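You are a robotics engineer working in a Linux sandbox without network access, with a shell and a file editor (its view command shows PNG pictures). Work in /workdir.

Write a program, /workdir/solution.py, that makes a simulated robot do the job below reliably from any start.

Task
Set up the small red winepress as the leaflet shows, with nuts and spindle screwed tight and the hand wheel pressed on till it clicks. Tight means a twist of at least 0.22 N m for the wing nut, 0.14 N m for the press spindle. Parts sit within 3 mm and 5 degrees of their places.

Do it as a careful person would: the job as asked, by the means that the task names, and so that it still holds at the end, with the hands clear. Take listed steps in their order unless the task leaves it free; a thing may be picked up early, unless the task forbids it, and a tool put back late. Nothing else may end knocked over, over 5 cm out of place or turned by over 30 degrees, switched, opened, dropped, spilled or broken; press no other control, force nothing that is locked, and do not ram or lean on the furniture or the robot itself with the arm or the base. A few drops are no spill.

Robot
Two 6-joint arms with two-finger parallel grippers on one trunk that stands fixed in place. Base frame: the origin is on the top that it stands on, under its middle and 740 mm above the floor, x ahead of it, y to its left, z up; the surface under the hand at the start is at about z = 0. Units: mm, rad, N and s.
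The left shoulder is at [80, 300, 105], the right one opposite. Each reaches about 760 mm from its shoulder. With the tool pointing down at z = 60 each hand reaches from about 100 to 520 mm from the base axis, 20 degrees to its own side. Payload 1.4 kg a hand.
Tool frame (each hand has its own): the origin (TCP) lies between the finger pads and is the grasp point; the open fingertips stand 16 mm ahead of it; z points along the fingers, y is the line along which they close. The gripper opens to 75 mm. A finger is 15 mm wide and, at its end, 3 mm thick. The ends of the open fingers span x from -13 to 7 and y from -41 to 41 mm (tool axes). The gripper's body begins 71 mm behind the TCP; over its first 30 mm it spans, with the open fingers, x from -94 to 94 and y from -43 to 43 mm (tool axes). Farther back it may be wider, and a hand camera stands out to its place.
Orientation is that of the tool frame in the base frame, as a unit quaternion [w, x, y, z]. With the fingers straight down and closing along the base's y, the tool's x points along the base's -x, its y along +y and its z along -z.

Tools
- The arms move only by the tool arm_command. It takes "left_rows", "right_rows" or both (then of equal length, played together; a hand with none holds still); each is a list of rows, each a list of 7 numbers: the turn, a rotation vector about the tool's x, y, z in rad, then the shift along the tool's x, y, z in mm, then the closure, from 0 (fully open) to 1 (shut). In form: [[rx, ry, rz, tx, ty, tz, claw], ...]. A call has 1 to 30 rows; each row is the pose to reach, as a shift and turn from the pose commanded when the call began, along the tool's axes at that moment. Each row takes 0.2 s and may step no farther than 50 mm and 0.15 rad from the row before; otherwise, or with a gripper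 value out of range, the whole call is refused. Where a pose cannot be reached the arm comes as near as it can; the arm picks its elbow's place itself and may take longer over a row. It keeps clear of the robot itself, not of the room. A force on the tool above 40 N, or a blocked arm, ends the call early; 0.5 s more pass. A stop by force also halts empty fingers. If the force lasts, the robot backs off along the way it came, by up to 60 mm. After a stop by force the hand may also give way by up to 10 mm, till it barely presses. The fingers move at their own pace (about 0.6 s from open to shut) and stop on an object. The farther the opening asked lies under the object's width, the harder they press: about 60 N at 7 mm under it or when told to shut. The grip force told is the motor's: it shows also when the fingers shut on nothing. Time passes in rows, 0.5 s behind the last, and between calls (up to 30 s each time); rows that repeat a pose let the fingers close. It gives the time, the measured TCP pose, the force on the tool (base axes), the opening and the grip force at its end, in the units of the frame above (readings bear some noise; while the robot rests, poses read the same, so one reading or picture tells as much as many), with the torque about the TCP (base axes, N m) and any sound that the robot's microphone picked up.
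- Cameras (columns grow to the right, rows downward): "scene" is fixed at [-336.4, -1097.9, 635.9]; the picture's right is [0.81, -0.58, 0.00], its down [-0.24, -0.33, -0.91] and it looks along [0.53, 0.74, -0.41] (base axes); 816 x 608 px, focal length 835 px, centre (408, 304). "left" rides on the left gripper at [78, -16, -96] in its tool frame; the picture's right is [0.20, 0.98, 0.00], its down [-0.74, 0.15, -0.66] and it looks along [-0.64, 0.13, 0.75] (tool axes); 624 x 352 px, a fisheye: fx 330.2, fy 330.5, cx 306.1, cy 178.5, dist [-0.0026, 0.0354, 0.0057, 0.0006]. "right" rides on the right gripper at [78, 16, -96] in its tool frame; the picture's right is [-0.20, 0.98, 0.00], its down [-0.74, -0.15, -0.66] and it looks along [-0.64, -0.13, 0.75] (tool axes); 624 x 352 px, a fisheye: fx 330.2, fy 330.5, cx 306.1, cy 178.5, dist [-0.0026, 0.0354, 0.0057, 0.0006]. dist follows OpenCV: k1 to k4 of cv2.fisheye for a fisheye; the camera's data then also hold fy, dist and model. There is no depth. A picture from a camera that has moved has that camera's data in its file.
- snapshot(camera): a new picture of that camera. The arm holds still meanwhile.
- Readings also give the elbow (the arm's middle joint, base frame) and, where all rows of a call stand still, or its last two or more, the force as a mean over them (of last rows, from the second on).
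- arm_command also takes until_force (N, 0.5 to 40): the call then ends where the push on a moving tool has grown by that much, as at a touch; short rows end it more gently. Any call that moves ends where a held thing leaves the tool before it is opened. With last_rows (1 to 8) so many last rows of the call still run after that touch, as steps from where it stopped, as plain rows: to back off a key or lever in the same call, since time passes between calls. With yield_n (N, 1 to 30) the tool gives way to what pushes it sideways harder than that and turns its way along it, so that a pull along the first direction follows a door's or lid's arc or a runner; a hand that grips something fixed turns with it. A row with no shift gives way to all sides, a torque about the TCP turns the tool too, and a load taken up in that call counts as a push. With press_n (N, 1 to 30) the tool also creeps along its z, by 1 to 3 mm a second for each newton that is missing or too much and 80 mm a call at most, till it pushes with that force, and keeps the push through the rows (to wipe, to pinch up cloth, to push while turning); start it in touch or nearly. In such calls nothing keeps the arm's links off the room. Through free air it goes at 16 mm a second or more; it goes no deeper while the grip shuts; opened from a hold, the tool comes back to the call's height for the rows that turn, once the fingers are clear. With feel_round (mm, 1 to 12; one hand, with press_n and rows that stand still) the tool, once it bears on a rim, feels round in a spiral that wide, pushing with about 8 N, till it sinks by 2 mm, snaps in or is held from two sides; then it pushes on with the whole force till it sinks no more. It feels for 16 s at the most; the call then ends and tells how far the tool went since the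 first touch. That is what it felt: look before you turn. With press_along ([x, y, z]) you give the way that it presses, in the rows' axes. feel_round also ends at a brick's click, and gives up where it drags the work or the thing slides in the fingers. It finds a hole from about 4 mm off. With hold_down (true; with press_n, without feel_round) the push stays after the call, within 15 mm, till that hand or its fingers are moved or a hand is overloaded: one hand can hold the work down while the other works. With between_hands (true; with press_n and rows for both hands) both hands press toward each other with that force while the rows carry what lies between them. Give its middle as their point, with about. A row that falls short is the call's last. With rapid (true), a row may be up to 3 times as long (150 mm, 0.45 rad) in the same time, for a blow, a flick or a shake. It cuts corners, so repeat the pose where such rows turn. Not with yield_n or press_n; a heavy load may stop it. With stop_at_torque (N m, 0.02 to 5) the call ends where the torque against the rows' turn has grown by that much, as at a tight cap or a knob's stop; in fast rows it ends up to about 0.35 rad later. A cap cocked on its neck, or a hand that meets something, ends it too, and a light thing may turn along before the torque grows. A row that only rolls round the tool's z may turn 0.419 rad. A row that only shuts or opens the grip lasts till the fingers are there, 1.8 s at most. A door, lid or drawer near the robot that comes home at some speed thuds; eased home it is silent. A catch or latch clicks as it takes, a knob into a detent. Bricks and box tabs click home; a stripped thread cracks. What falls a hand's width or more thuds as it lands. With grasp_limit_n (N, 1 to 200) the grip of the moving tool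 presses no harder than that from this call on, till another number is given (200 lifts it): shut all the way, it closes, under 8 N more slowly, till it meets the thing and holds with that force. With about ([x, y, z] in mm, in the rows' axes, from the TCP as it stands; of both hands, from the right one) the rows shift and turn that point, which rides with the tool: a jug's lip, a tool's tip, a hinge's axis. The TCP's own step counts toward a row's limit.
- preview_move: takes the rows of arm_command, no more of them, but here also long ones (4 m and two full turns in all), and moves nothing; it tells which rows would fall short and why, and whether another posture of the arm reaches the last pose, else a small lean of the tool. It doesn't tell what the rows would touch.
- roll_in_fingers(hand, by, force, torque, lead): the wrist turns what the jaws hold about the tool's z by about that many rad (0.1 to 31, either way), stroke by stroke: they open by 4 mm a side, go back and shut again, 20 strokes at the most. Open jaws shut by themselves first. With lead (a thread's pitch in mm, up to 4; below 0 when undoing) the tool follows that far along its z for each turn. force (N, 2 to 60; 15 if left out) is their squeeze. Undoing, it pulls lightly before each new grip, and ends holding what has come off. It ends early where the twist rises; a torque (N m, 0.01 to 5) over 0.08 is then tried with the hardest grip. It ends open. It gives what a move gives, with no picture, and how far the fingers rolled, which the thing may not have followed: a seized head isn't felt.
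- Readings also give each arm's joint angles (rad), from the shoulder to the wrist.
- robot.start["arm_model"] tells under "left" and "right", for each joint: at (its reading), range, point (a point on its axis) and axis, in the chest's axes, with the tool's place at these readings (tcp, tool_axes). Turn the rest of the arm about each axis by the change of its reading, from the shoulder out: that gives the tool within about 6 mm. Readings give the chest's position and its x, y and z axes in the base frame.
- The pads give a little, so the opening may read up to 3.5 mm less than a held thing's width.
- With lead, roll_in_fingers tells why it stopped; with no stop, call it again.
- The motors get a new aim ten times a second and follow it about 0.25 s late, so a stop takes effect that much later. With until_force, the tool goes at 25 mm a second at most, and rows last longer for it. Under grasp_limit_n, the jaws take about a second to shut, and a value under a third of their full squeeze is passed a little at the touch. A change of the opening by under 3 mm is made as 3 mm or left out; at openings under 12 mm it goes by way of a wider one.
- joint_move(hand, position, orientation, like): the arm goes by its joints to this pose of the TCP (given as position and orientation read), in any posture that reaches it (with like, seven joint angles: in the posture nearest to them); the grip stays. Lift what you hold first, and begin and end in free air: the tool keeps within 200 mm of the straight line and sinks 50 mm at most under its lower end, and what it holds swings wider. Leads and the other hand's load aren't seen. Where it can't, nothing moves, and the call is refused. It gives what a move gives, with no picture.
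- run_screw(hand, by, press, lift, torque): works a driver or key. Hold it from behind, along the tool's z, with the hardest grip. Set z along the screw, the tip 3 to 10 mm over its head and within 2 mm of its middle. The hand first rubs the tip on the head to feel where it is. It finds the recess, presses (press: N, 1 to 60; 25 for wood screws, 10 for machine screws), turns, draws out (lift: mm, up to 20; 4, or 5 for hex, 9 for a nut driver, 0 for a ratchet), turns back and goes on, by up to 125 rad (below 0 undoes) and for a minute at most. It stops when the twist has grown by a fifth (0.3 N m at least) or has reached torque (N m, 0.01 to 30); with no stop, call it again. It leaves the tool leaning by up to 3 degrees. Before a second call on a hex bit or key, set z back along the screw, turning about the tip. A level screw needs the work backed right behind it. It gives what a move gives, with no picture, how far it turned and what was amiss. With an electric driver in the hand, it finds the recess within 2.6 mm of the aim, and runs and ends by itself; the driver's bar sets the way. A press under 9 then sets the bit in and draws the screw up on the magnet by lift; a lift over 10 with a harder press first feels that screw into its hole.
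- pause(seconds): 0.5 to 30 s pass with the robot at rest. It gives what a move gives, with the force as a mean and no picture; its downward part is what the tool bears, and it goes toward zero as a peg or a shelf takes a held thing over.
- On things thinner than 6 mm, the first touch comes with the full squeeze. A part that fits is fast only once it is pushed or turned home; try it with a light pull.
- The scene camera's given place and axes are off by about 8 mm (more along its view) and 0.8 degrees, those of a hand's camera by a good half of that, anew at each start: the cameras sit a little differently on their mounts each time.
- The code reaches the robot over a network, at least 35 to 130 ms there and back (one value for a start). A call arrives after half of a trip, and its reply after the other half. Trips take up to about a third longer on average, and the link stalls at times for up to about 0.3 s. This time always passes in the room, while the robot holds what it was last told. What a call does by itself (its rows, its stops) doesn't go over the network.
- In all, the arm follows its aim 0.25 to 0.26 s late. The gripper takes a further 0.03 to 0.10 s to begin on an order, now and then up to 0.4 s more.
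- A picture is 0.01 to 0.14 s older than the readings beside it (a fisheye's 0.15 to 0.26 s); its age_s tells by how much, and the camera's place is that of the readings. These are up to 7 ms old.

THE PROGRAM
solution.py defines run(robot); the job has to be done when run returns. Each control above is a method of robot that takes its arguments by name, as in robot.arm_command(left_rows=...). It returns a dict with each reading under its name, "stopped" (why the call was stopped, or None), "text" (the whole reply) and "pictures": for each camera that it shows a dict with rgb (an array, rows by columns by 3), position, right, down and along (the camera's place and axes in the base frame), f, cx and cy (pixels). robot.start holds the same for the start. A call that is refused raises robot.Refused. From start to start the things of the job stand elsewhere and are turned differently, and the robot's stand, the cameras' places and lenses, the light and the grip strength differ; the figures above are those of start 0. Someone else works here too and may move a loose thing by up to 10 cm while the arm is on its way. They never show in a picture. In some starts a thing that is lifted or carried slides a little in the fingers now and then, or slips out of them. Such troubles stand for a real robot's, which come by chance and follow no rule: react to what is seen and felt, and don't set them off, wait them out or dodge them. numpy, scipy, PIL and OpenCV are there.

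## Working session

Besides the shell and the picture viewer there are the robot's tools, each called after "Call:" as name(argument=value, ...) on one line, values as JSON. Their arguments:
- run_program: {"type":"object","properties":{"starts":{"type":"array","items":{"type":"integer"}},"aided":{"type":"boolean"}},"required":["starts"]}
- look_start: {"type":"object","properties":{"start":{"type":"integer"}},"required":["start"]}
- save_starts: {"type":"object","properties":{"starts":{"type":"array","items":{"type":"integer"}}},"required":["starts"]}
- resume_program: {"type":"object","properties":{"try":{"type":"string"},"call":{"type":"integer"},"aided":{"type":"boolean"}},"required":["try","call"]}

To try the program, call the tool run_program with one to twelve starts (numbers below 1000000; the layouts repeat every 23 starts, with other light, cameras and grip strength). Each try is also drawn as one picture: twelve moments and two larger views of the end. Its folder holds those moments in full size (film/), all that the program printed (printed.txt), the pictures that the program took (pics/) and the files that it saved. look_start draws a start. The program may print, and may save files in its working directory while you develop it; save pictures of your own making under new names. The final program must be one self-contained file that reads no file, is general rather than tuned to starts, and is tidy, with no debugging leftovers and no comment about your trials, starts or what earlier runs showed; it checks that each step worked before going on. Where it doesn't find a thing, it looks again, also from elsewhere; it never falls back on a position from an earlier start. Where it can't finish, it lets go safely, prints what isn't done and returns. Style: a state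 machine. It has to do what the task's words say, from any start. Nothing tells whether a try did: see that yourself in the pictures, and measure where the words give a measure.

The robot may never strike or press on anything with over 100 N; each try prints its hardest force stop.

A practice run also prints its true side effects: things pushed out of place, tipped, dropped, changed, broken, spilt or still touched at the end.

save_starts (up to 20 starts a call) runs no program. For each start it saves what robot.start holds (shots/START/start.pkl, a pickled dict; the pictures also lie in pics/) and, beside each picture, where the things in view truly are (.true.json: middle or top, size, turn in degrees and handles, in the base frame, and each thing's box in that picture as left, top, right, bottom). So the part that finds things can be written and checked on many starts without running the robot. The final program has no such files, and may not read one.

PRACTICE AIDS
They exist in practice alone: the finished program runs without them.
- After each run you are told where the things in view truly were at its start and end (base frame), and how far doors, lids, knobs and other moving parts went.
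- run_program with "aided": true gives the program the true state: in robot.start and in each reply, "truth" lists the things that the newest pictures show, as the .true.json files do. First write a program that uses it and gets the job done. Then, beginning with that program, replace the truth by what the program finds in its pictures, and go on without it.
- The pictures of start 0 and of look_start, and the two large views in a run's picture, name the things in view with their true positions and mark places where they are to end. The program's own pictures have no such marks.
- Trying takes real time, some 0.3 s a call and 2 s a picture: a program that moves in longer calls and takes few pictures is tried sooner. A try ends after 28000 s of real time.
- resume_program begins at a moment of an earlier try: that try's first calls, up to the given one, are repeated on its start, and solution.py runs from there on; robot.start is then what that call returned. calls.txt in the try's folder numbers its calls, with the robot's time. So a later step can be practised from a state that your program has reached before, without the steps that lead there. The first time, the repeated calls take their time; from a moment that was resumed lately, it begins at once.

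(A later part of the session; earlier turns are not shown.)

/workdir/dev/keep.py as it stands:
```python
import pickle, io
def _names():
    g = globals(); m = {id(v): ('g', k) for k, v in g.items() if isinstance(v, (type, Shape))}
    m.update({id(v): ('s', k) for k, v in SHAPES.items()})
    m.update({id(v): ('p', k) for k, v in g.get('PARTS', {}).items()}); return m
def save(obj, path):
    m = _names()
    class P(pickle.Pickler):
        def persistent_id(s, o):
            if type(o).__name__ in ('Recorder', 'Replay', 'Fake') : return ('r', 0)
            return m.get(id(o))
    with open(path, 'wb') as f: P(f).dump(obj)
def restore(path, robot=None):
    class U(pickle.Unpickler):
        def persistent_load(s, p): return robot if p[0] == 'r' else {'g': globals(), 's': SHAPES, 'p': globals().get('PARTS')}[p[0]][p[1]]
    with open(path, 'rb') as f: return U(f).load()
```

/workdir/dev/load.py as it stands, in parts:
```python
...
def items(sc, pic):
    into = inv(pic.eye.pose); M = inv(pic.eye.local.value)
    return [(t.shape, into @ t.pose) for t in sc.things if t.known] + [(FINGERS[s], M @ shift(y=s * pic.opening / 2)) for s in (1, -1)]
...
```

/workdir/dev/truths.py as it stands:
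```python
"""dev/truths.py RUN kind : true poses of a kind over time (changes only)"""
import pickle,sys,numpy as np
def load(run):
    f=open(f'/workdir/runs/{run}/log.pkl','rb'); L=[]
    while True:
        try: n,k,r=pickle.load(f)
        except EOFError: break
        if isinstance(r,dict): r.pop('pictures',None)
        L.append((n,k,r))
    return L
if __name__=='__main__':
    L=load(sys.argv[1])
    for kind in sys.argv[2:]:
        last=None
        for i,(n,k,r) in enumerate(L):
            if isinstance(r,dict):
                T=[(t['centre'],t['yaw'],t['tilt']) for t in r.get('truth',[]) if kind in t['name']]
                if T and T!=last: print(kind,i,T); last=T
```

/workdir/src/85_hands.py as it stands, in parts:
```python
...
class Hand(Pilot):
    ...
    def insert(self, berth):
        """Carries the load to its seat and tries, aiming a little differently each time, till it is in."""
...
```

View /workdir/v/a.png

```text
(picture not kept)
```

```bash
cd /workdir && cat src/30_belief.py src/40_vision.py
```

```text
# ---------------------------------------------------------------------------
# What is known about the arms and the things: one Gaussian over a tree of frames
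# ---------------------------------------------------------------------------

class Unknown:
    """A pose or a list of numbers that the belief estimates."""

    def __init__(self, value, at):
        self.value, self.at = value, at


class Belief:
    def __init__(self):
        self.unknowns = []
        self.cov = np.zeros((0, 0))

    def add(self, value, spread):
        size = len(self.cov)
        self.unknowns.append(Unknown(value, slice(size, size + len(spread))))
        self.cov = np.pad(self.cov, (0, len(spread)))
        self.reset(self.unknowns[-1], value, spread)
        return self.unknowns[-1]

    def drop_after(self, count):
        del self.unknowns[count:]
        size = self.unknowns[-1].at.stop
        self.cov = self.cov[:size, :size]

    def reset(self, unknown, value, spread):
        unknown.value = value
        self.cov[unknown.at] = self.cov[:, unknown.at] = 0
        self.loosen(unknown, spread)

    def loosen(self, unknown, spread):
        """Adds doubt: standard deviations, or a matrix whose columns are independent errors."""
        root = np.diag(spread) if np.ndim(spread) == 1 else spread
        self.cov[unknown.at, unknown.at] += root @ root.T

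    def fade(self, unknown, kept, spread):
        """Lets a list of numbers drift back toward zero with the given spread."""
        unknown.value = unknown.value * kept
        self.cov[unknown.at] *= kept
        self.cov[:, unknown.at] *= kept
        self.loosen(unknown, np.sqrt(1 - kept ** 2) * spread)

    def save(self):
        return [unknown.value for unknown in self.unknowns], self.cov.copy()

    def restore(self, saved):
        for unknown, value in zip(self.unknowns, saved[0]):
            unknown.value = value
        self.cov = saved[1].copy()

    def update(self, rounds):
        """Iterated Kalman update. Each round lists (Jacobian, information, gradient) terms."""
        before, size = self.save()[0], len(self.cov)
        change, cov = np.zeros(size), self.cov
        for terms in rounds:
            information, gradient = np.zeros((size, size)), np.zeros(size)
            for G, H, g in terms:
                used = np.flatnonzero(G.any(0))
                information[np.ix_(used, used)] += G[:, used].T @ H @ G[:, used]
                gradient += g @ G
            cov = np.linalg.solve(np.eye(size) + self.cov @ information, self.cov)
            change = cov @ (gradient + information @ change)
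            for unknown, value in zip(self.unknowns, before):
                step = change[unknown.at]
                unknown.value = value + step if value.ndim == 1 else value @ motion(step)
        self.cov = (cov + cov.T) / 2


class Frame:
    """A frame whose pose in its parent frame is estimated."""

    def __init__(self, belief, parent, local):
        self.belief, self.parent, self.local = belief, parent, local

    @property
    def pose(self):
        return self.parent.pose @ self.local.value if self.parent else self.local.value

    def jacobian(self):
        """How the frame moves in the world with each number of the belief."""
        G = self.parent.jacobian() if self.parent else np.zeros((6, len(self.belief.cov)))
        G[:, self.local.at] += adjoint(self.pose)
        return G

    def relative(self, other):
        """This frame as the other sees it, and the Jacobian of that in its own axes."""
        pose = self.pose
        return inv(other.pose) @ pose, adjoint(inv(pose)) @ (self.jacobian() - other.jacobian())


class Tool(Frame):
    """The true tool frame: joint readings plus their offsets, flex under gravity and slack."""

    def __init__(self, base, side, errors, slack, q):
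        super().__init__(base.belief, base, None)
        self.side, self.errors, self.slack, self.q = side, errors, slack, q

    def joint_error(self, q):
        offset, flex = self.errors.value.reshape(2, 6)
        return offset + flex * gravity_torque(q) + self.slack.value

    def frames(self, q):
        return self.parent.pose @ np.array(links(q + self.joint_error(q), self.side))

    def pose_at(self, q):
        return self.parent.pose @ forward(q + self.joint_error(q), self.side)

    def joints_for(self, pose):
        """The joint readings at which the tool truly has this pose."""
        true = inverse(inv(self.parent.pose) @ pose, self.side)
        return true - self.joint_error(true - self.joint_error(true))

    @property
    def pose(self):
        return self.pose_at(self.q)

    def jacobian(self):
        columns = jacobian(self.frames(self.q), np.zeros(3)).T
        G = self.parent.jacobian()
        G[:, self.errors.at] = np.c_[columns, columns * gravity_torque(self.q)]
        G[:, self.slack.at] = columns
        return G


class Thing(Frame):
    """A part, lying on the table, seated on another part or held by a tool."""

    def __init__(self, belief, kind):
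        super().__init__(belief, None, belief.add(np.eye(4), np.zeros(6)))
        self.kind, self.shape = kind, SHAPES[kind]
        self.found = self.seated = False
        self.missed_at = []

    @property
    def known(self):
        return self.found and getattr(self.parent, "known", True)

    @property
    def middle(self):
        return apply(self.pose, self.shape.middle)

    def errors(self, spread, frame):
        """Errors along and about a frame's axes (else the world's, through the middle) in the thing's own."""
        return adjoint(inv(self.pose) @ (shift(*self.middle) if frame is None else frame)) * spread

    def put(self, pose, spread, parent=None, frame=None):
        self.parent, self.found = parent, True
        self.local.value = inv(parent.pose) @ pose if parent else pose
        self.belief.reset(self.local, self.local.value, self.errors(spread, frame))

    def loosen(self, spread, frame=None):
        self.belief.loosen(self.local, self.errors(spread, frame))
# ---------------------------------------------------------------------------
# Pictures: projection, edges and features
# ---------------------------------------------------------------------------

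NUDGE = np.array([0.05] * 3 + [2e-4] * 3)
NUDGES = motion(np.diag(NUDGE))
OPPONENT_COLOURS = np.float32([[0.33, 0.8, 0.3], [0.33, -0.8, 0.3], [0.33, 0, -0.6]])


def hidden(points, triangles, slack=1.0):
    """Which points lie behind a triangle, as seen from the origin."""
    if not len(triangles) or not len(points):
        return np.zeros(len(points), bool)
    sides = np.cross(triangles, np.roll(triangles, -1, 1))
    volume = (sides[:, 0] * triangles[:, 2]).sum(1)
    sides, volume = np.float32(sides[volume < 0]), np.float32(volume[volume < 0])
    rays = np.float32(points * (1 - slack / norm(points))[:, None])
    a, b, c = (rays @ sides[:, k].T for k in range(3))
    return ((np.maximum(np.maximum(a, b), c) <= 0) & (a + b + c < volume)).any(1)


def sample(image, uv, how=cv2.INTER_LINEAR):
    return cv2.remap(image, np.float32(uv), None, how, borderMode=cv2.BORDER_REPLICATE)


def colour_gradients(rgb):
    """The gradients of three opponent colours, and how large noise makes them."""
    colours = cv2.GaussianBlur(np.float32(rgb), (0, 0), 0.6) @ OPPONENT_COLOURS
    gx, gy = cv2.Sobel(colours, -1, 1, 0) / 8, cv2.Sobel(colours, -1, 0, 1) / 8
    return gx, gy, 0.7 + 0.012 * cv2.blur(colours[..., 0], (9, 9))


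def edge_maps(gx, gy, noise):
    """For eight directions of the normal: how surely an edge runs through each pixel."""
    xx, xy, yy = (np.einsum("ijk,ijk->ij", a, b) / noise ** 2 for a, b in ((gx, gx), (gx, gy), (gy, gy)))
    maps = []
    for angle in np.arange(8) * np.pi / 8:
        c, s = float(np.cos(angle)), float(np.sin(angle))
        across = np.abs(c * c * xx + 2 * c * s * xy + s * s * yy)
        edge = np.maximum(0, np.sqrt(across) - 2 * np.sqrt(np.abs(xx + yy - across))) ** 2
        maps.append(edge / (edge + 6))
    return maps


def tints(rgb):
    """Redness, yellowness and brightness, on a log scale."""
    return np.log(np.float32(rgb) + 20) @ np.float32([[1, 0, 0], [-1, 1, 1], [0, -1, 0]])


def normal_index(tangent):
    return np.rint(heading(tangent) * 8 / np.pi + 4).astype(int) % 8


class Picture:
    """A picture of a hand's fisheye camera. `eye` is its frame, `wood` the table's tint in that camera."""

    def __init__(self, data, eye, opening, wood):
        self.rgb, self.eye, self.opening, self.wood = data["rgb"], eye, opening, wood
        self.focal = np.array([data["f"], data["fy"]])
        self.centre = np.array([data["cx"], data["cy"]])
        self.lens = np.r_[np.asarray(data["dist"], float)[::-1], 1]
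        self.size = np.array(self.rgb.shape[1::-1])
        self.gx, self.gy, self.noise = colour_gradients(self.rgb)
        self.place_gripper()

    def place_gripper(self):
        self.gripper = apply(inv(self.eye.local.value), gripper_triangles(self.opening))

    def project(self, points):
        r = np.hypot(points[..., 0], points[..., 1]) + 1e-9
        angle = np.arctan2(r, points[..., 2])
        scale = angle * np.polyval(self.lens, angle ** 2) / r
        return points[..., :2] * scale[..., None] * self.focal + self.centre

    def rays(self, uv):
        xy = (uv - self.centre) / self.focal
        angle = r = norm(xy)[..., None] + 1e-9
        for _ in range(8):
            angle = r / np.polyval(self.lens, angle ** 2)
        return np.concatenate([xy / r * np.sin(angle), np.cos(angle)], -1)

    def inside(self, uv, border=3):
        return ((uv > border) & (uv < self.size - 1 - border)).all(-1)

    def shows(self, points, screens):
        """Which points, given in the camera's frame, are in the picture and behind none of the screens."""
        shown = self.inside(self.project(points))
        for triangles in screens:
            shown[shown] = ~hidden(points[shown], triangles)
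        return shown

    def tints_at(self, points):
        return tints(sample(self.rgb, self.project(points)[None])[0]) if len(points) else np.zeros((0, 3))

    def against_wood(self, tint):
        """A tint less the wood's, free of the camera's colour cast and saturation."""
        return (tint - self.wood) / [self.wood[1] + self.wood[0], self.wood[1] + self.wood[0], 1]

    def open_pixels(self):
        """An image that is 0 where the gripper is in the way and 1 elsewhere."""
        mask = np.ones(self.rgb.shape[:2], np.float32)
        corners = self.gripper[(self.gripper[..., 2] > 1).all(1)]
        along = np.linspace(0, 1, 6)[:, None]
        rims = corners[:, :, None] * (1 - along) + np.roll(corners, -1, 1)[:, :, None] * along
        for rim in self.project(rims).reshape(len(corners), -1, 2):
            cv2.fillPoly(mask, [np.int32(np.rint(rim))], 0)
        return cv2.erode(mask, np.ones((7, 7)), borderValue=0)

    def features(self):
        """Rays and descriptors of SIFT features off the gripper."""
        grey = cv2.createCLAHE(2.0, (6, 4)).apply(cv2.cvtColor(self.rgb, cv2.COLOR_RGB2GRAY))
        sift = cv2.SIFT_create(1500, contrastThreshold=0.015)
        points, descriptors = sift.detectAndCompute(grey, np.uint8(self.open_pixels()))
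        if len(points) < 2:
            return np.zeros((0, 3)), np.zeros((0, 128))
        uv = np.array([point.pt for point in points]) - 0.25
        return self.rays(uv), np.sqrt(descriptors / descriptors.sum(1, keepdims=True))


def outline(shape, T, step):
    """Points and tangents on the edges that show from the origin, `step` radians apart."""
    facing = (shape.normals * (inv(T)[:3, 3] - shape.ends[:, :1])).sum(2) > 0
    ends = shape.ends[(facing[:, 0] != facing[:, 1]) | (shape.sharp & facing[:, 0])]
    seen = apply(T, ends)
    lengths = norm(unit(seen[:, 0]) - unit(seen[:, 1])) / step
    total = np.r_[0, np.cumsum(lengths)]
    at = np.arange(0.5, total[-1])
    edge = np.searchsorted(total, at) - 1
    tangents = ends[edge, 1] - ends[edge, 0]
    points = ends[edge, 0] + ((at - total[edge]) / lengths[edge])[:, None] * tangents
    shown = ~hidden(apply(T, points), apply(T, shape.triangles))
    return points[shown], unit(tangents[shown])


class Edges:
    """The outline of a shape in a picture, with the picture's edges near each of its points."""

    def __init__(self, picture, shape, T, screens, reach):
        self.picture = picture
        points, tangents = outline(shape, T, 4 / picture.focal[0])
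        seen = apply(T, points)
        shown = picture.shows(seen, screens)
        self.points, self.tangents = points[shown], tangents[shown]
        self.count = len(self.points)
        self.share = self.count / max(len(points), 1)
        if self.count:
            self.uv = picture.project(seen[shown])
            along = unit(picture.project(apply(T, self.points + 0.1 * self.tangents)) - self.uv)
            self.across = along[:, ::-1] * [1, -1]
            self.collect(along, reach)

    def collect(self, along, reach):
        """Keeps the four strongest edges on the normal of each point."""
        picture, steps = self.picture, span(reach, 0.5)
        lines = self.uv[:, None] + steps[:, None] * self.across[:, None]
        gx, gy = (sum(sample(g, lines + k * along[:, None], cv2.INTER_CUBIC) for k in (-1, 0, 1)) / 3
                  for g in (picture.gx, picture.gy))
        slope, skew = (norm(gx * d[:, :1, None] + gy * d[:, 1:, None]) for d in (self.across, along))
        strength = np.maximum(0, slope - 1.5 * skew) / sample(picture.noise, lines)
        a, b, c = slope[:, :-2], slope[:, 1:-1], slope[:, 2:]
        strength = strength[:, 1:-1] * ((b >= a) & (b > c))
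        places = steps[1:-1] + 0.25 * (a - c) / np.minimum(a - 2 * b + c, -1e-6)
        best = np.argsort(-strength, 1)[:, :4]
        strength = np.take_along_axis(strength, best, 1)
        self.found = np.take_along_axis(places, best, 1).clip(-reach, reach)
        self.trust = strength ** 2 / (strength ** 2 + 4) * np.sqrt(strength / (strength[:, :1] + 1e-6))

    def offsets(self, T):
        return ((self.picture.project(apply(T, self.points)) - self.uv) * self.across).sum(-1)

    def agreement(self, T, blur):
        """For each point, how well an edge of the picture lies on it."""
        misses = self.found - self.offsets(T)[..., None]
        return (self.trust * np.exp(-0.5 * (misses / blur) ** 2)).max(-1)

    def pull(self, T, blur):
        """Information and gradient for a small motion of the shape in its own axes."""
        offsets = self.offsets(T)
        misses = self.found - offsets[:, None]
        shares = self.trust * np.exp(-0.5 * (misses / blur) ** 2)
        total = shares.sum(1)
        miss = (shares * misses).sum(1) / (total + 1e-9)
        J = (self.offsets(T @ NUDGES) - offsets) / NUDGE[:, None]
        weighted = J * total / (total + 0.15) / blur ** 2
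        damping = np.eye(6) + weighted @ J.T @ self.common_error(T)
        return np.linalg.solve(damping, weighted @ J.T), np.linalg.solve(damping, weighted @ miss)

    def common_error(self, T):
        """The covariance of errors that all points share, which their number doesn't lessen."""
        middle = self.points.mean(0)
        sight = middle - inv(T)[:3, 3]
        sideways = 0.2 * norm(sight) / self.picture.focal[0]
        turning = sideways / (norm(self.points - middle).mean() + 1)
        cov = np.diag([sideways ** 2] * 3 + [turning ** 2] * 3)
        cov[:3, :3] += np.outer(sight, sight) * turning ** 2
        carry = adjoint(shift(*middle))
        return carry @ cov @ carry.T


class Overlap:
    """Features that two pictures share."""

    def __init__(self, first, second, features):
        self.eyes = first.eye, second.eye
        (rays_a, a), (rays_b, b) = features[first], features[second]
        self.rays = np.zeros((2, 0, 3))
        if len(a) and len(b):
            likeness = a @ b.T
            match, top = likeness.argmax(1), np.partition(likeness, -2, 1)[:, -2:]
            mutual = likeness.argmax(0)[match] == np.arange(len(a))
            good = mutual & (1 - top[:, 1] < 0.6 * (1 - top[:, 0])) & (top[:, 1] > 0.85)
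            self.rays = np.stack([rays_a[good], rays_b[match[good]]])

    def geometry(self, A, B):
        """Per feature: the pixels by which its rays miss each other, where they cross and how sharply."""
        a, b = (rays @ np.swapaxes(T[..., :3, :3], -1, -2) for rays, T in zip(self.rays, (A, B)))
        start = A[..., None, :3, 3]
        baseline = B[..., None, :3, 3] - start
        ta, tb, ab = np.cross(baseline, a), np.cross(baseline, b), np.cross(a, b)
        miss = 330 * (ta * b).sum(-1) / np.sqrt((ta * ta + tb * tb).sum(-1) + 1e-9)
        depth = (tb * ab).sum(-1) / ((ab * ab).sum(-1) + 1e-12)
        return miss, start + depth[..., None] * a, np.where(depth > 100, norm(ab), 0)

    def term(self, blur):
        A, B = (eye.pose for eye in self.eyes)
        miss, _, crossing = self.geometry(A, B)
        J = np.concatenate([(self.geometry(*moved)[0] - miss) / NUDGE[:, None]
                            for moved in ((NUDGES @ A, B), (A, NUDGES @ B))])
        weighted = J * (crossing > 0) / (1 + (miss / blur) ** 2 / 2) ** 2 / blur ** 2
        return np.concatenate([eye.jacobian() for eye in self.eyes]), weighted @ J.T, -weighted @ miss

    def points(self):
        miss, points, crossing = self.geometry(*(eye.pose for eye in self.eyes))
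        return points[(np.abs(miss) < 0.8) & (crossing > 0.2)]
```

```bash
cd /workdir && for s in 5 1 13 0; do echo == $s; python3 dev/truths.py 018_start$s hoop | tail -8 | cut -c1-100; sed -n '/plan hoop/,/plan plunger/p' runs/018_start$s/dev.txt | grep -E 'lined|guided|let go|CHECK' | cut -c1-160; done
```

```text
== 5
hoop 559 [([349.0, -158.0, 153.0], -180.0, 1)]
hoop 561 [([353.0, -157.0, 156.0], -179.0, 0)]
hoop 562 [([353.0, -158.0, 157.0], -180.0, 0)]
hoop 563 [([354.0, -159.0, 155.0], -180.0, 0)]
hoop 564 [([353.0, -158.0, 156.0], -180.0, 0)]
hoop 565 [([349.0, -158.0, 150.0], 178.0, 0)]
hoop 566 [([350.0, -158.0, 149.0], -180.0, 0)]
hoop 568 [([350.0, -158.0, 141.0], -180.0, 0)]
[564]   lined (-0.0 0.8 15.2 | 0.2 0.3 0.1) want (0.0 0.0 16.5 | 0.0 0.0 0.0) F [-0.3  0.4 -2.4]
[565]   guided (-3.2 1.5 8.5 | 0.3 0.4 -1.8) want (0.0 0.0 9.0 | 0.0 0.0 -2.0) F [-1.1  1.8 -2.3] open 14.2
[566]   guided (-3.5 1.4 8.2 | -0.1 0.2 -0.0) want (-3.2 1.5 7.0 | 0.0 0.0 0.0) F [ 0.2 -0.1 -0.4] open 14.2
[568]   let go
[568] CHECK hoop t 1439 real 2001 cpu 145
== 1
hoop 314 [([351.0, 241.0, 158.0], -135.0, 0)]
hoop 315 [([351.0, 240.0, 158.0], -136.0, 1)]
hoop 316 [([353.0, 240.0, 158.0], -136.0, 1)]
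hoop 317 [([350.0, 241.0, 147.0], -137.0, 0)]
hoop 318 [([349.0, 241.0, 147.0], -136.0, 0)]
hoop 320 [([350.0, 241.0, 141.0], -136.0, 0)]
hoop 429 [([351.0, 241.0, 141.0], -136.0, 0)]
hoop 697 [([351.0, 240.0, 141.0], -136.0, 0)]
[316]   lined (-1.4 0.4 16.9 | 0.3 0.0 0.0) want (0.0 0.0 16.5 | 0.0 0.0 0.0) F [ 0.  -0.1 -2. ]
[317]   guided (2.2 -0.8 5.6 | -0.2 -0.8 -1.5) want (0.0 0.0 9.0 | 0.0 0.0 -2.0) F [ 0.1  0.2 -0.7] open 14.1
[318]   guided (3.1 -0.1 6.7 | 0.1 -0.2 -0.3) want (2.2 -0.8 7.0 | 0.0 0.0 0.0) F [ 0.4 -0.3 -2.4] open 14.1
[320]   let go
[320] CHECK hoop t 736 real 1014 cpu 107
== 13
hoop 325 [([351.0, 239.0, 157.0], -137.0, 0)]
hoop 326 [([352.0, 240.0, 158.0], -137.0, 0)]
hoop 327 [([350.0, 240.0, 147.0], -139.0, 1)]
hoop 328 [([349.0, 240.0, 146.0], -137.0, 0)]
hoop 330 [([350.0, 240.0, 141.0], -137.0, 0)]
hoop 415 [([351.0, 240.0, 141.0], -137.0, 0)]
hoop 587 [([352.0, 240.0, 141.0], -137.0, 0)]
hoop 791 [([352.0, 239.0, 141.0], -137.0, 0)]
[326]   lined (-0.6 0.5 16.0 | -0.0 0.1 0.2) want (0.0 0.0 16.5 | 0.0 0.0 0.0) F [ 0.  -0.1 -3. ]
[327]   guided (-2.9 0.0 4.8 | -0.0 1.1 -2.0) want (0.0 0.0 9.0 | 0.0 0.0 -2.0) F [ 0.3  0.7 -1.6] open 14.1
[328]   guided (-3.3 -0.6 5.2 | -0.2 0.4 -0.0) want (-2.9 0.0 7.0 | 0.0 0.0 0.0) F [ 1.2  0.9 -1.6] open 14.1
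[330]   let go
[330] CHECK hoop t 778 real 1045 cpu 116
== 0
hoop 441 [([354.0, -109.0, 154.0], 90.0, 0)]
hoop 442 [([353.0, -109.0, 157.0], 90.0, 1)]
hoop 443 [([354.0, -109.0, 153.0], 90.0, 0)]
hoop 444 [([355.0, -109.0, 157.0], 90.0, 1)]
hoop 445 [([353.0, -110.0, 148.0], 88.0, 0)]
hoop 446 [([352.0, -109.0, 148.0], 90.0, 1)]
hoop 447 [([352.0, -109.0, 149.0], 90.0, 1)]
hoop 448 [([352.0, -109.0, 141.0], 90.0, 0)]
[434]   lined (0.3 -0.6 13.9 | -0.2 -0.4 0.1) want (0.0 0.0 16.5 | 0.0 0.0 0.0) F [ 0.4 -1.9 -0.8]
[435]   guided (1.6 -0.9 10.5 | 0.1 -0.2 -2.1) want (0.0 0.0 9.0 | 0.0 0.0 -2.0) F [-0.7  0.  -2.5] open 14.2
[436]   guided (3.0 -0.6 11.0 | 0.3 0.3 -0.0) want (1.6 -0.9 7.0 | 0.0 0.0 0.0) F [-1.9  1.9 -0.4] open 14.2
[444]   lined (-1.1 0.2 16.1 | 0.0 0.1 -0.1) want (-0.6 0.5 16.5 | 0.0 0.0 0.0) F [-0.4  1.8 -2.1]
[445]   guided (1.0 0.9 7.3 | -0.4 -0.3 -1.8) want (-0.6 0.5 9.0 | 0.0 0.0 -2.0) F [ 0.3 -1.6  0.4] open 14.2
[446]   guided (2.1 0.2 6.4 | -0.0 -0.3 0.0) want (1.0 0.9 7.0 | 0.0 0.0 0.0) F [-0.3  0.  -1.1] open 14.2
[448]   let go
[448] CHECK hoop t 1124 real 1429 cpu 119
```

```bash
cd /workdir && sed -n '/plan ring/,/\[100\]/p' runs/018_start5/dev.txt | head -36 | cut -c1-190; cat dev/moves.py; cat src/20_shapes.py | sed -n '95,242p'
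```

```text
[70]  plan ring right cost 2.4 w 18.6 pitch 25 spot False seat (0.0 0.0 56.0 | 0.0 0.0 0.0)
[70] FETCH ring t 172 real 261 cpu 32
[74]  examine ring sup 1.07 moved (-0.0 -0.3 -0.0 | 0.0 -0.0 -0.0) tool (-0.6 -2.1 -1.3 | 0.4 -0.1 0.0)
[76]  examine ring sup 1.05 moved (-0.0 -0.0 -0.0 | -0.0 -0.0 -0.1) tool (0.7 -0.4 0.0 | 0.0 0.1 0.1)
[81] TROUBLE FETCH the right arm is held back
[81] RECOVER ring t 198 real 285 cpu 34
[82] TROUBLE RECOVER the right arm is held back
[82] RECOVER ring t 200 real 287 cpu 34
[83] TROUBLE RECOVER the right arm is held back
[83] RECOVER ring t 201 real 289 cpu 34
[84] INSERT ring t 203 real 291 cpu 34
[86]  examine ring sup 0.98 moved (-0.1 1.5 0.0 | -0.0 0.0 -0.1) tool (1.3 0.4 0.4 | -0.3 -0.0 -0.1)
[88]  examine ring sup 0.96 moved (-0.0 -0.0 0.1 | -0.1 0.0 -0.0) tool (0.1 -0.2 0.1 | 0.0 0.0 0.1)
[92]   lined (-2.5 0.5 5.7 | -0.1 0.7 0.2) want (0.0 0.0 7.0 | 0.0 0.0 0.0) F [-0.4 -0.3 -3.9]
[93]   guided (-0.5 -0.5 3.1 | 0.4 -0.2 -0.4) want (0.0 0.0 -1.0 | 0.0 0.0 0.0) F [-0.4 -0.5  1.2] open 18.5
[93]   try_seat False [0. 0.]
[97]  examine ring sup 0.97 moved (0.0 -0.1 0.0 | -0.4 0.0 0.1) tool (0.1 0.0 0.1 | -0.1 0.0 0.2)
[101]   lined (-3.1 0.2 5.1 | -0.0 0.6 0.1) want (-0.6 0.5 7.0 | 0.0 0.0 0.0) F [-1.  -0.1 -4. ]
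[102]   guided (-1.1 0.6 3.9 | 0.4 -0.2 -0.4) want (-0.6 0.5 -1.0 | 0.0 0.0 0.0) F [-2.  -1.3  0.3] open 18.5
[102]   try_seat False [-0.59  0.54]
[106]  examine ring sup 0.98 moved (-0.1 -0.1 0.2 | -0.3 0.2 -0.0) tool (0.2 1.2 0.4 | -0.2 0.1 -0.2)
[110]   lined (-0.4 -1.4 6.6 | -0.2 0.3 0.0) want (0.1 -1.1 7.0 | 0.0 0.0 0.0) F [ 0.8  0.  -3.5]
[111]   guided (-0.2 1.0 2.9 | 1.1 -0.2 -0.2) want (0.1 -1.1 -1.0 | 0.0 0.0 0.0) F [-1.3 -0.4 -1.1] open 18.5
[111]   try_seat False [ 0.1  -1.13]
[115]  examine ring sup 0.98 moved (0.0 0.1 -0.2 | 0.1 -0.1 0.0) tool (-0.0 -1.0 -0.1 | 0.1 -0.0 0.2)
[119]   lined (-1.5 -0.9 5.5 | -0.4 0.5 0.0) want (0.8 1.1 7.0 | 0.0 0.0 0.0) F [-2.1 -2.1 -2.5]
[120]   guided (-1.3 1.1 4.2 | 0.4 0.2 -0.2) want (0.8 1.1 -1.0 | 0.0 0.0 0.0) F [-3.2 -1.6  0.2] open 18.5
[120]   try_seat False [0.84 1.1 ]
[124]  examine ring sup 0.96 moved (-0.0 -0.1 0.0 | -0.1 0.0 -0.0) tool (0.5 0.1 0.2 | -0.1 0.1 -0.0)
[124]   lined (-0.9 -0.3 6.4 | 0.1 -0.1 -0.1) want (-1.6 -0.3 7.0 | 0.0 0.0 0.0) F [ 0.6 -0.6 -3.8]
[125]   guided (-1.0 0.5 3.3 | 0.6 -0.2 -0.3) want (-1.6 -0.3 -1.0 | 0.0 0.0 0.0) F [-0.7 -1.3 -2. ] open 18.5
[125]   try_seat False [-1.58 -0.28]
[129]  examine ring sup 0.98 moved (0.0 0.0 -0.0 | 0.0 -0.0 0.1) tool (-0.5 1.0 -0.3 | -0.1 -0.1 -0.2)
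[133]   lined (-0.4 -2.4 6.5 | -0.4 0.6 -0.0) want (1.5 -1.0 7.0 | 0.0 0.0 0.0) F [-0.9 -1.5 -1.8]
[134]   guided (-0.1 0.1 3.9 | 0.6 0.1 -0.1) want (1.5 -1.0 -1.0 | 0.0 0.0 0.0) F [-1.7 -1.9  1.5] open 18.5
[134]   try_seat False [ 1.51 -0.96]
# replays a run with its own program and dumps every send: moves.py RUN
import sys,os,pickle,glob,types,numpy as np,cv2
RUN=sys.argv[1]
os.makedirs(f'/tmp/replay/{RUN}',exist_ok=True); os.chdir(f'/tmp/replay/{RUN}'); os.environ['CFG']=f'/workdir/runs/{RUN}/cfg.json'
exec(compile(open(f'/workdir/runs/{RUN}/solution.py').read(),'sol','exec'))
L=open('/workdir/dev/load.py').read().split('\n'); exec('\n'.join(L[:1]+L[2:-1]).replace("exec(open('/workdir/dev/keep.py').read())",''))
overlay=lambda *a:None; Recorder.put=lambda s,name,k,r:setattr(s,'last',0); OUT=[]; _s=Arm.send; _l=Arm.lead_for
def lead_for(s,rows,*a,**k): s.want=rows; return _l(s,rows,*a,**k)
def send(s,aims,**o):
    q,a,kn=s.q,s.aim,s.aim_known; f=sys._getframe(1); who=[]
    while f and len(who)<4: who.append(f.f_code.co_name); f=f.f_back
    try: _s(s,aims,**o)
    finally: OUT.append(dict(n=REC.n,side=s.side,q0=q,a0=a,aims=np.array(aims),q1=s.q,known=kn and s.aim_known,who=who,want=getattr(s,'want',None),held=s.held and s.held.kind)); s.want=None
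Arm.send=send; Arm.lead_for=lead_for
try: run(Replay(RUN))
except Replay.End as x: print('end',x)
pickle.dump(OUT,open(f'/workdir/v/{RUN}.moves','wb'))
    def distance(self, points):
        """Signed distance of points, in the shape's frame, from its solids."""
        nearest = np.inf
        for into, half, radius in self.solids:
            p = points @ into[:3, :3].T + into[:3, 3]
            if radius is not None:
                p = np.stack([np.hypot(p[..., 0], p[..., 1]) - radius, p[..., 2]], -1)
            out = np.abs(p) - half
            nearest = np.minimum(nearest, norm(np.maximum(out, 0)) + np.minimum(out.max(-1), 0))
        return nearest


POST_Y, SHOULDER_Z, STUD_TOP = 90.0, 166.3, 192.0
TRAY_FLOOR, PLATE_TOP, BOARD_TOP, WEB_TOP = 56.0, 60.0, 6.0, 9.0
BEAKER_SPOT, SPOT_TOP = (-90.0, -90.0), 7.0
SLOT_RADIUS, RING_HEIGHT, STAVE_LENGTH = 47.4, 22.0, 90.0
HOOP_SKIRT, YOKE_HEIGHT, PLUNGER_HEIGHT, PARCEL_HEIGHT = 13.0, 14.0, 66.0, 36.0
SHANK_LENGTH, HEX_TOP, PEG_TOP = 48.1, 64.2, 78.0
LEAFLET_LEAN = turn(1, -60 * DEG)
RACK_PLACES = [shift(x, y, 6.0) for x in (-64.5, -21.5, 21.5, 64.5) for y in (-29.25, 29.25)]


def make_press():
    press = Shape().lathe([(78, 52), (78, 66), (74, 66), (74, TRAY_FLOOR)], 48)
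    press.lathe([(37.4, TRAY_FLOOR), (37.4, PLATE_TOP)], 8)
    press.tube(0, 78, 0, TRAY_FLOOR).tube(74, 78, 52, 66).box(15, 103, 33, 48)
    for y in (-POST_Y, POST_Y):
        press.lathe([(7.4, 48), (7.4, SHOULDER_Z), (4, SHOULDER_Z), (4, STUD_TOP)], 20, (0, y))
        press.tube(0, 7.4, 48, SHOULDER_Z, (0, y)).tube(0, 4, SHOULDER_Z, STUD_TOP, (0, y))
    press.box(15, 8.6, 51, 63, (93, 0), turn(2, -135 * DEG))
    press.box(96.6, 115.6, 0, BOARD_TOP, (-27, -8))
    for radius in (28.5, 30.5):
        press.mark(polygon(radius, BOARD_TOP, 32, BEAKER_SPOT))
    return press


def make_ring():
    ring = Shape().lathe([(56.6, 0), (56.6, RING_HEIGHT), (38, RING_HEIGHT), (38, 0)], 8, closed=True)
    for k in range(8):
        ring.mark(rectangle(6.3, 13.3, RING_HEIGHT, (SLOT_RADIUS, 0)), turn(2, k * np.pi / 4))
    return ring.tube(39, 59, 0, RING_HEIGHT)


def make_hoop():
    profile = [(57.9, 0), (57.9, 17), (42.9, 17), (42.9, HOOP_SKIRT), (54.5, HOOP_SKIRT), (54.5, 0)]
    return Shape().lathe(profile, 8, closed=True, unseen=(3, 4, 5)).tube(44, 60, 0, 17)


def make_yoke():
    yoke = Shape().box(104.7, 13.9, 0, YOKE_HEIGHT).mark(polygon(7.9, YOKE_HEIGHT, 16))
    for x in (-POST_Y, POST_Y):
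        yoke.mark(polygon(4.9, YOKE_HEIGHT, 16, (x, 0)))
    return yoke


def make_nut():
    nut = Shape().lathe([(8.4, 0), (8.4, 11.1), (4.2, 11.1), (4.2, 0)], 20, closed=True)
    wing = np.array([(7.3, 3), (18.8, 8.4), (18.8, 21.8), (12, 21.8), (7.3, 11.6)])
    for angle in (0, np.pi):
        faces = [np.c_[wing, np.full(5, side)] for side in (-1.8, 1.8)]
        nut.loft(faces, T=turn(2, angle) @ turn(0, np.pi / 2))
    return nut.tube(0, 8.4, 0, 11.1).brick(18.8, 1.8, 7, 21.8)


def make_spindle():
    spindle = Shape().lathe([(6.9, 0), (6.9, SHANK_LENGTH)], 20).tube(0, 7, 0, PEG_TOP)
    spindle.lathe([(13, SHANK_LENGTH), (13, HEX_TOP)], 6).tube(0, 14, SHANK_LENGTH, HEX_TOP)
    return spindle.lathe([(4, HEX_TOP), (4, PEG_TOP - 1)], 20)


def make_wheel():
    profile = [(29, 2), (29, 12), (25, 14), (23, WEB_TOP), (11, WEB_TOP), (9, 14), (5.3, 14), (5.3, 0)]
    return Shape().lathe(profile, 32, closed=True, unseen=(7,)).tube(0, 29, 0, 13)


def make_rack(stave_places=()):
    rack = Shape().box(85.9, 54, 0, 25.7)
    for place in stave_places:
        rack.box(6, 13, 20, STAVE_LENGTH, T=place)
    return rack


SHAPES = {
    "press": make_press(),
    "ring": make_ring(),
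    "hoop": make_hoop(),
    "yoke": make_yoke(),
    "nut": make_nut(),
    "spindle": make_spindle(),
    "wheel": make_wheel(),
    "stave": Shape().loft([rectangle(3.6, 10.6, 0), rectangle(6, 13, 2.4), rectangle(6, 13, STAVE_LENGTH)])
                    .brick(6, 13, 0, STAVE_LENGTH),
    "beaker": Shape().lathe([(25.5, 0), (27.1, 40), (24, 40), (22, 4)], 32, unseen=(3,)).tube(0, 26.5, 0, 40),
    "parcel": Shape().lathe([(25.4, 0), (29.1, 7.6), (29.2, 28.4), (25.4, PARCEL_HEIGHT)])
                     .tube(0, 29, 0, PARCEL_HEIGHT),
    "plunger": Shape().lathe([(36.8, 0), (36.8, 10.3), (13.9, 10.3), (13.9, PLUNGER_HEIGHT)], 32)
                      .tube(0, 36.8, 0, 10.3).tube(0, 13.9, 0, PLUNGER_HEIGHT),
    "block": Shape().box(26.8, 26.8, 0, 34).mark(polygon(8, 34, 16)),
    "rack": make_rack(),
    "leaflet": Shape().box(168, 211, -3, 0, (168, 0), LEAFLET_LEAN).brick(168, 211, -40, 0, (168, 0), LEAFLET_LEAN),
}

FINGER_SECTIONS = ((-71, -65, -8, 4.5, 25), (-60, -65, 7, 5, 25), (-51, -64.8, 6.5, 3.35, 24.4),
                   (-10.5, -28.8, 6.5, 0.8, 7.6), (16, -5.1, 6.5, -0.1, 2.9))


def make_finger(side, sections, grown=0.0):
    """Sections along the tool's z give the finger's back, front, inner and outer faces."""
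    rings = np.array([[(front + grown, outer + grown, z), (0.6 * back if z < 16 else back, outer + grown, z),
                       (back - grown, inner - grown, z), (front + grown, inner - grown, z)]
                      for z, back, front, inner, outer in sections], float) * [1, side, 1]
    rings[-1, :, 2] += grown
    return Shape().loft(rings[:, ::side], unseen=(0,))


FINGERS = {side: make_finger(side, FINGER_SECTIONS[2:]) for side in (1, -1)}
THICK_FINGERS = {side: make_finger(side, FINGER_SECTIONS, 1.5) for side in (1, -1)}
GRIPPER_BODY = Shape().box(45, 70, -100, -62, (-36, 0))


def gripper_triangles(opening):
    fingers = [THICK_FINGERS[side].triangles + [0, side * opening / 2, 0] for side in (1, -1)]
    return np.concatenate([GRIPPER_BODY.triangles, *fingers])


def make_finger_balls():
    """Balls (x, y, z, radius) on the faces of the finger on the +y side, with the gripper shut."""
    sections = np.array(FINGER_SECTIONS)
    balls = []
    for z in (16, 10, 3, -4, -11, -20, -30, -40, -51, -61, -70):
        _, _, front, inner, outer = (np.interp(z, sections[:, 0], column) for column in sections.T)
        back = np.interp(z, (-68, -10.5, 16), (-94, -28.8, -5))
        for x in np.linspace(back, front, int((front - back) / 11) + 2):
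            balls += [(x, y, z, max(0, -z) / 30) for y in (inner, outer)]
    return np.array(balls)


FINGER_BALLS = make_finger_balls()
HAND_BALLS = np.array([(x, y, -80, 17) for x in (-76, -44, -12) for y in (-30, 0, 30)]
                      + [(-44, 0, z, 38) for z in (-110, -140, -170)] + [(20, 0, -118, 14), (50, 0, -108, 14)])
CAMERA_BALL = np.array([82, -16, -101, 23])
LINK_BALLS = {1: np.array([(0, 0, z, 48) for z in (130, 200, 264)]),
              2: np.array([(-30, 0, 25, 48)] + [(-60, 0, z, 36) for z in (70, 115, 160, 205)]),
              3: np.array([(0, 0, 0, 48), (-30, 0, 40, 42), (-58, 0, 74, 42)])}
UPPER_ARM = Shape().tube(0, 57, -40, 280)
STAND = Shape().tube(0, 52, 0, 800)
for base_y in (-300, 300):
    STAND.tube(0, 58, 0, 150, (60, base_y)).brick(38, 102, 0, 10, (50, base_y))
```

```bash
cd /workdir && export OMP_NUM_THREADS=1 OPENBLAS_NUM_THREADS=1 && cat dev/u4.py dev/load.py dev/case.py | head -110; (for s in 0 1 3 5; do python3 dev/moves.py 018_start$s > /tmp/mv$s.txt 2>&1; done &  for s in 7 9 13 21; do python3 dev/moves.py 018_start$s > /tmp/mv$s.txt 2>&1; done; wait) > /dev/null 2>&1 &
sleep 1; python3 - <<'E'
import sys,re; sys.path.insert(0,'/workdir/dev')
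import numpy as np, collections
W=collections.defaultdict(list)
for s in (0,1,3,5,7,9,13,21):
    kind=None; d=collections.defaultdict(list)
    for l in open(f'/workdir/runs/018_start{s}/dev.txt'):
        if ' plan ' in l: kind=l.split()[2]
        if ' lined ' in l: d[kind].append(float(l.split('F [')[1].replace(']','').split()[2]))
    print(s,{k:round(float(np.mean(v)),1) for k,v in d.items()})
E
```

```text
# replays a run with ITS OWN program and dumps every examine case: u4.py RUN [first last]
import sys,os,pickle,glob,types,numpy as np,cv2
RUN=sys.argv[1]; LO,HI=(int(a) for a in (sys.argv[2:4] or (0,99999)))
os.makedirs(f'/tmp/replay/{RUN}',exist_ok=True); os.chdir(f'/tmp/replay/{RUN}'); os.environ['CFG']=f'/workdir/runs/{RUN}/cfg.json'
exec(compile(open(f'/workdir/runs/{RUN}/solution.py').read(),'sol','exec'))
L=open('/workdir/dev/load.py').read().split('\n'); exec('\n'.join(L[:1]+L[2:-1]).replace("exec(open('/workdir/dev/keep.py').read())",''))
os.makedirs(f'/workdir/cases/{RUN}',exist_ok=True); overlay=lambda *a:None
Recorder.put=lambda s,name,k,r:setattr(s,'last',0)
ex=Scene.examine; _dr=dev_run
def dev_run(job,state):
    globals()['JOB']=job; return _dr(job,state)
def e(s,arm,thing,doubt,frame=None,instead=None,**k):
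    for a in s.arms: a.reply={k:v for k,v in a.reply.items() if k not in('pictures','truth')}
    if REC.n+1>HI: raise Replay.End('done')
    if REC.n+1>=LO: save((JOB,s.arms.index(arm),thing,doubt,frame,instead,sys._getframe(1).f_code.co_name),f'/workdir/cases/{RUN}/{REC.n+1:04d}.pkl')
    return ex(s,arm,thing,doubt,frame,*([] if instead is None else [instead]),**k)
Scene.examine=e
try: run(Replay(RUN))
except Replay.End as x: print('end',x)
import glob, pickle, sys, time
for _f in sorted(glob.glob('/workdir/src/*.py')): exec(compile(open(_f).read(), _f, 'exec'))
np.set_printoptions(precision=2, suppress=True, linewidth=200)
def readlog(run):
    run = '/workdir/runs/' + run
    with open(run + '/log.pkl', 'rb') as f:
        while True:
            try: n, k, r = pickle.load(f)
            except Exception: return
            if isinstance(r, dict):
                for p in (r.get('pictures') or {}).values(): p['rgb'] = cv2.imdecode(p['rgb'], 1)
            yield n, k, r
def crop(im, cx, cy, w, h, z, lab='', gain=1.0):
    M = np.float32([[z, 0, -(cx - w / 2) * z + (z - 1) / 2], [0, z, -(cy - h / 2) * z + (z - 1) / 2]])
    o = cv2.warpAffine(im, M, (int(w * z), int(h * z)), flags=cv2.INTER_CUBIC)
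    if gain != 1: o = (255 * (o / 255.) ** (1 / gain)).astype(np.uint8)
    o = np.ascontiguousarray(o[..., ::-1]); cv2.putText(o, str(lab), (3, 16), 0, .55, (0, 255, 255), 2); return o
def grid(ims, cols, out='/workdir/v/a.png', scale=1):
    h = max(i.shape[0] for i in ims); w = max(i.shape[1] for i in ims); rows = -(-len(ims) // cols); S = np.zeros((rows * h, cols * w, 3), np.uint8)
    for k, i in enumerate(ims): r, c = divmod(k, cols); S[r * h:r * h + i.shape[0], c * w:c * w + i.shape[1]] = i
    cv2.imwrite(out, S if scale == 1 else cv2.resize(S, None, fx=scale, fy=scale, interpolation=cv2.INTER_AREA))
class Replay:
    class Refused(Exception): pass
    class End(BaseException): pass
    def __init__(s, run, stop=1e9):
        s.it = readlog(run); s.start = next(s.it)[2]; s.truth = {}; s.n = 0; s.stop = stop; s.note(s.start)
    def note(s, r):
        for t in r.get('truth') or []: s.truth[(t['name'].split()[-1], *t['centre'][:2])] = t
    def __getattr__(s, name):
        if name.startswith('__'): raise AttributeError(name)
        def call(**k):
            s.n += 1
            n, k0, r = next(s.it, (None,) * 3)
            if n != name or s.n > s.stop: raise s.End(f'call {s.n}: {name} vs {n}')
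            if isinstance(r, str): raise s.Refused(r)
            s.note(r); return r
        return call
def draw(pic, items, z=2, gain=1.2, box=None, lab=''):
    x0, y0, w, h = box or (0, 0, *pic.size); im = crop(pic.rgb, x0 + w / 2, y0 + h / 2, w, h, z, lab, gain)
    for i, (sh, T) in enumerate(items):
        P, _ = outline(sh, T, 5 / z / 330); P = apply(T, P); P = P[pic.inside(pic.project(P))]
        for j, (o, U) in enumerate(items):
            if j != i: P = P[~hidden(P, apply(U, o.triangles))]
        for u, v in (pic.project(P) - [x0, y0] + .5) * z - .5: cv2.rectangle(im, (int(u), int(v)), (int(u) + 1, int(v) + (z > 2)), (0, 255, 0), -1)
    return im
def items(sc, pic):
    into = inv(pic.eye.pose); M = inv(pic.eye.local.value)
    return [(t.shape, into @ t.pose) for t in sc.things if t.known] + [(FINGERS[s], M @ shift(y=s * pic.opening / 2)) for s in (1, -1)]
exec(open('/workdir/dev/keep.py').read())
exec(open('/workdir/dev/load.py').read())
import functools,os
def first(run):
    import json
    st=pickle.load(open(f'/workdir/runs/{run}/log.pkl','rb'))[2]
    return 0 if st.get('t',1)<0.5 else int(json.load(open(f'/workdir/runs/{run}/cfg.json'))['resume'][run.split('start')[1]][-8:-4])
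@functools.cache
def snaps(run):
    out={};n=-1+first(run);T=None
    with open(f'/workdir/runs/{run}/log.pkl','rb') as f:
        while True:
            try: name,k,r=pickle.load(f)
            except Exception: return out
            n+=1
            if name=='snapshot': out[n]=r
class Fake:
    def __init__(s,r): s.r=r
    def snapshot(s,camera):
        return {**s.r,'pictures':{c:{**p,'rgb':cv2.imdecode(p['rgb'],1)} for c,p in s.r['pictures'].items()}}
def case(run,n):
    r=snaps(run)[n]; job,ai,thing,doubt,frame,instead,who=restore(f'/workdir/cases/{run}/{n:04d}.pkl',Fake(r))
    return types.SimpleNamespace(job=job,sc=job.scene,arm=job.scene.arms[ai],thing=thing,doubt=doubt,frame=frame,instead=instead,who=who,truth=r.get('truth') or [],n=n,run=run)
def cases(run): return [int(f[-8:-4]) for f in sorted(glob.glob(f'/workdir/cases/{run}/*.pkl'))]
def fmt(T):
    v = six_vector(T) if np.ndim(T) == 2 else T
    return '(' + ' '.join(f'{x:.1f}' for x in v[:3]) + ' | ' + ' '.join(f'{x/DEG:.1f}' for x in v[3:]) + ')'
def true_of(c):
    L=[t for t in c.truth if c.thing.kind in t['name'].split()[-1]]
    return min(L,key=lambda t:norm(np.array(t['centre'])-c.thing.middle)) if L else None
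0 {'beaker': -0.8, 'ring': -2.9, 'parcel': -1.2, 'stave': -0.8, 'hoop': -1.5, 'plunger': -1.5, 'yoke': -4.4, 'nut': 0.0, 'spindle': -2.3, 'wheel': 0.2}
1 {'beaker': -1.1, 'ring': -4.3, 'parcel': 0.4, 'stave': -0.0, 'hoop': -2.0, 'plunger': -1.1, 'yoke': -3.5, 'nut': -0.5, 'spindle': -1.9, 'wheel': -0.4}
3 {'beaker': -1.2, 'ring': -4.1, 'parcel': -0.8, 'stave': -0.2, 'hoop': -3.5, 'plunger': -1.0, 'yoke': -4.2, 'nut': 0.0, 'spindle': -1.3, 'wheel': -2.2}
5 {'beaker': -0.7, 'ring': -3.4, 'parcel': -1.3, 'stave': -0.1, 'hoop': -2.4, 'plunger': -1.7}
7 {'beaker': -0.3, 'ring': -3.2, 'parcel': -1.0, 'stave': 0.3, 'hoop': -1.5, 'plunger': -0.3, 'yoke': -4.0, 'nut': -0.3, 'spindle': 0.0, 'wheel': -0.2}
9 {'beaker': -0.6, 'ring': -4.1, 'parcel': -0.7, 'stave': -0.3, 'hoop': -2.0, 'plunger': -0.6, 'yoke': -4.5, 'nut': 0.4, 'spindle': -1.0, 'wheel': -0.3}
13 {'beaker': -1.4, 'ring': -3.9, 'parcel': 0.0, 'stave': 0.1, 'hoop': -3.0, 'plunger': -1.7, 'yoke': -4.1, 'nut': -0.6, 'spindle': -2.1, 'wheel': -1.4}
21 {'beaker': -1.0, 'ring': -3.7, 'parcel': -1.0, 'stave': -0.3, 'hoop': -1.7, 'plunger': -0.2, 'yoke': -2.0, 'nut': -0.2, 'spindle': -0.9, 'wheel': -1.0}
```

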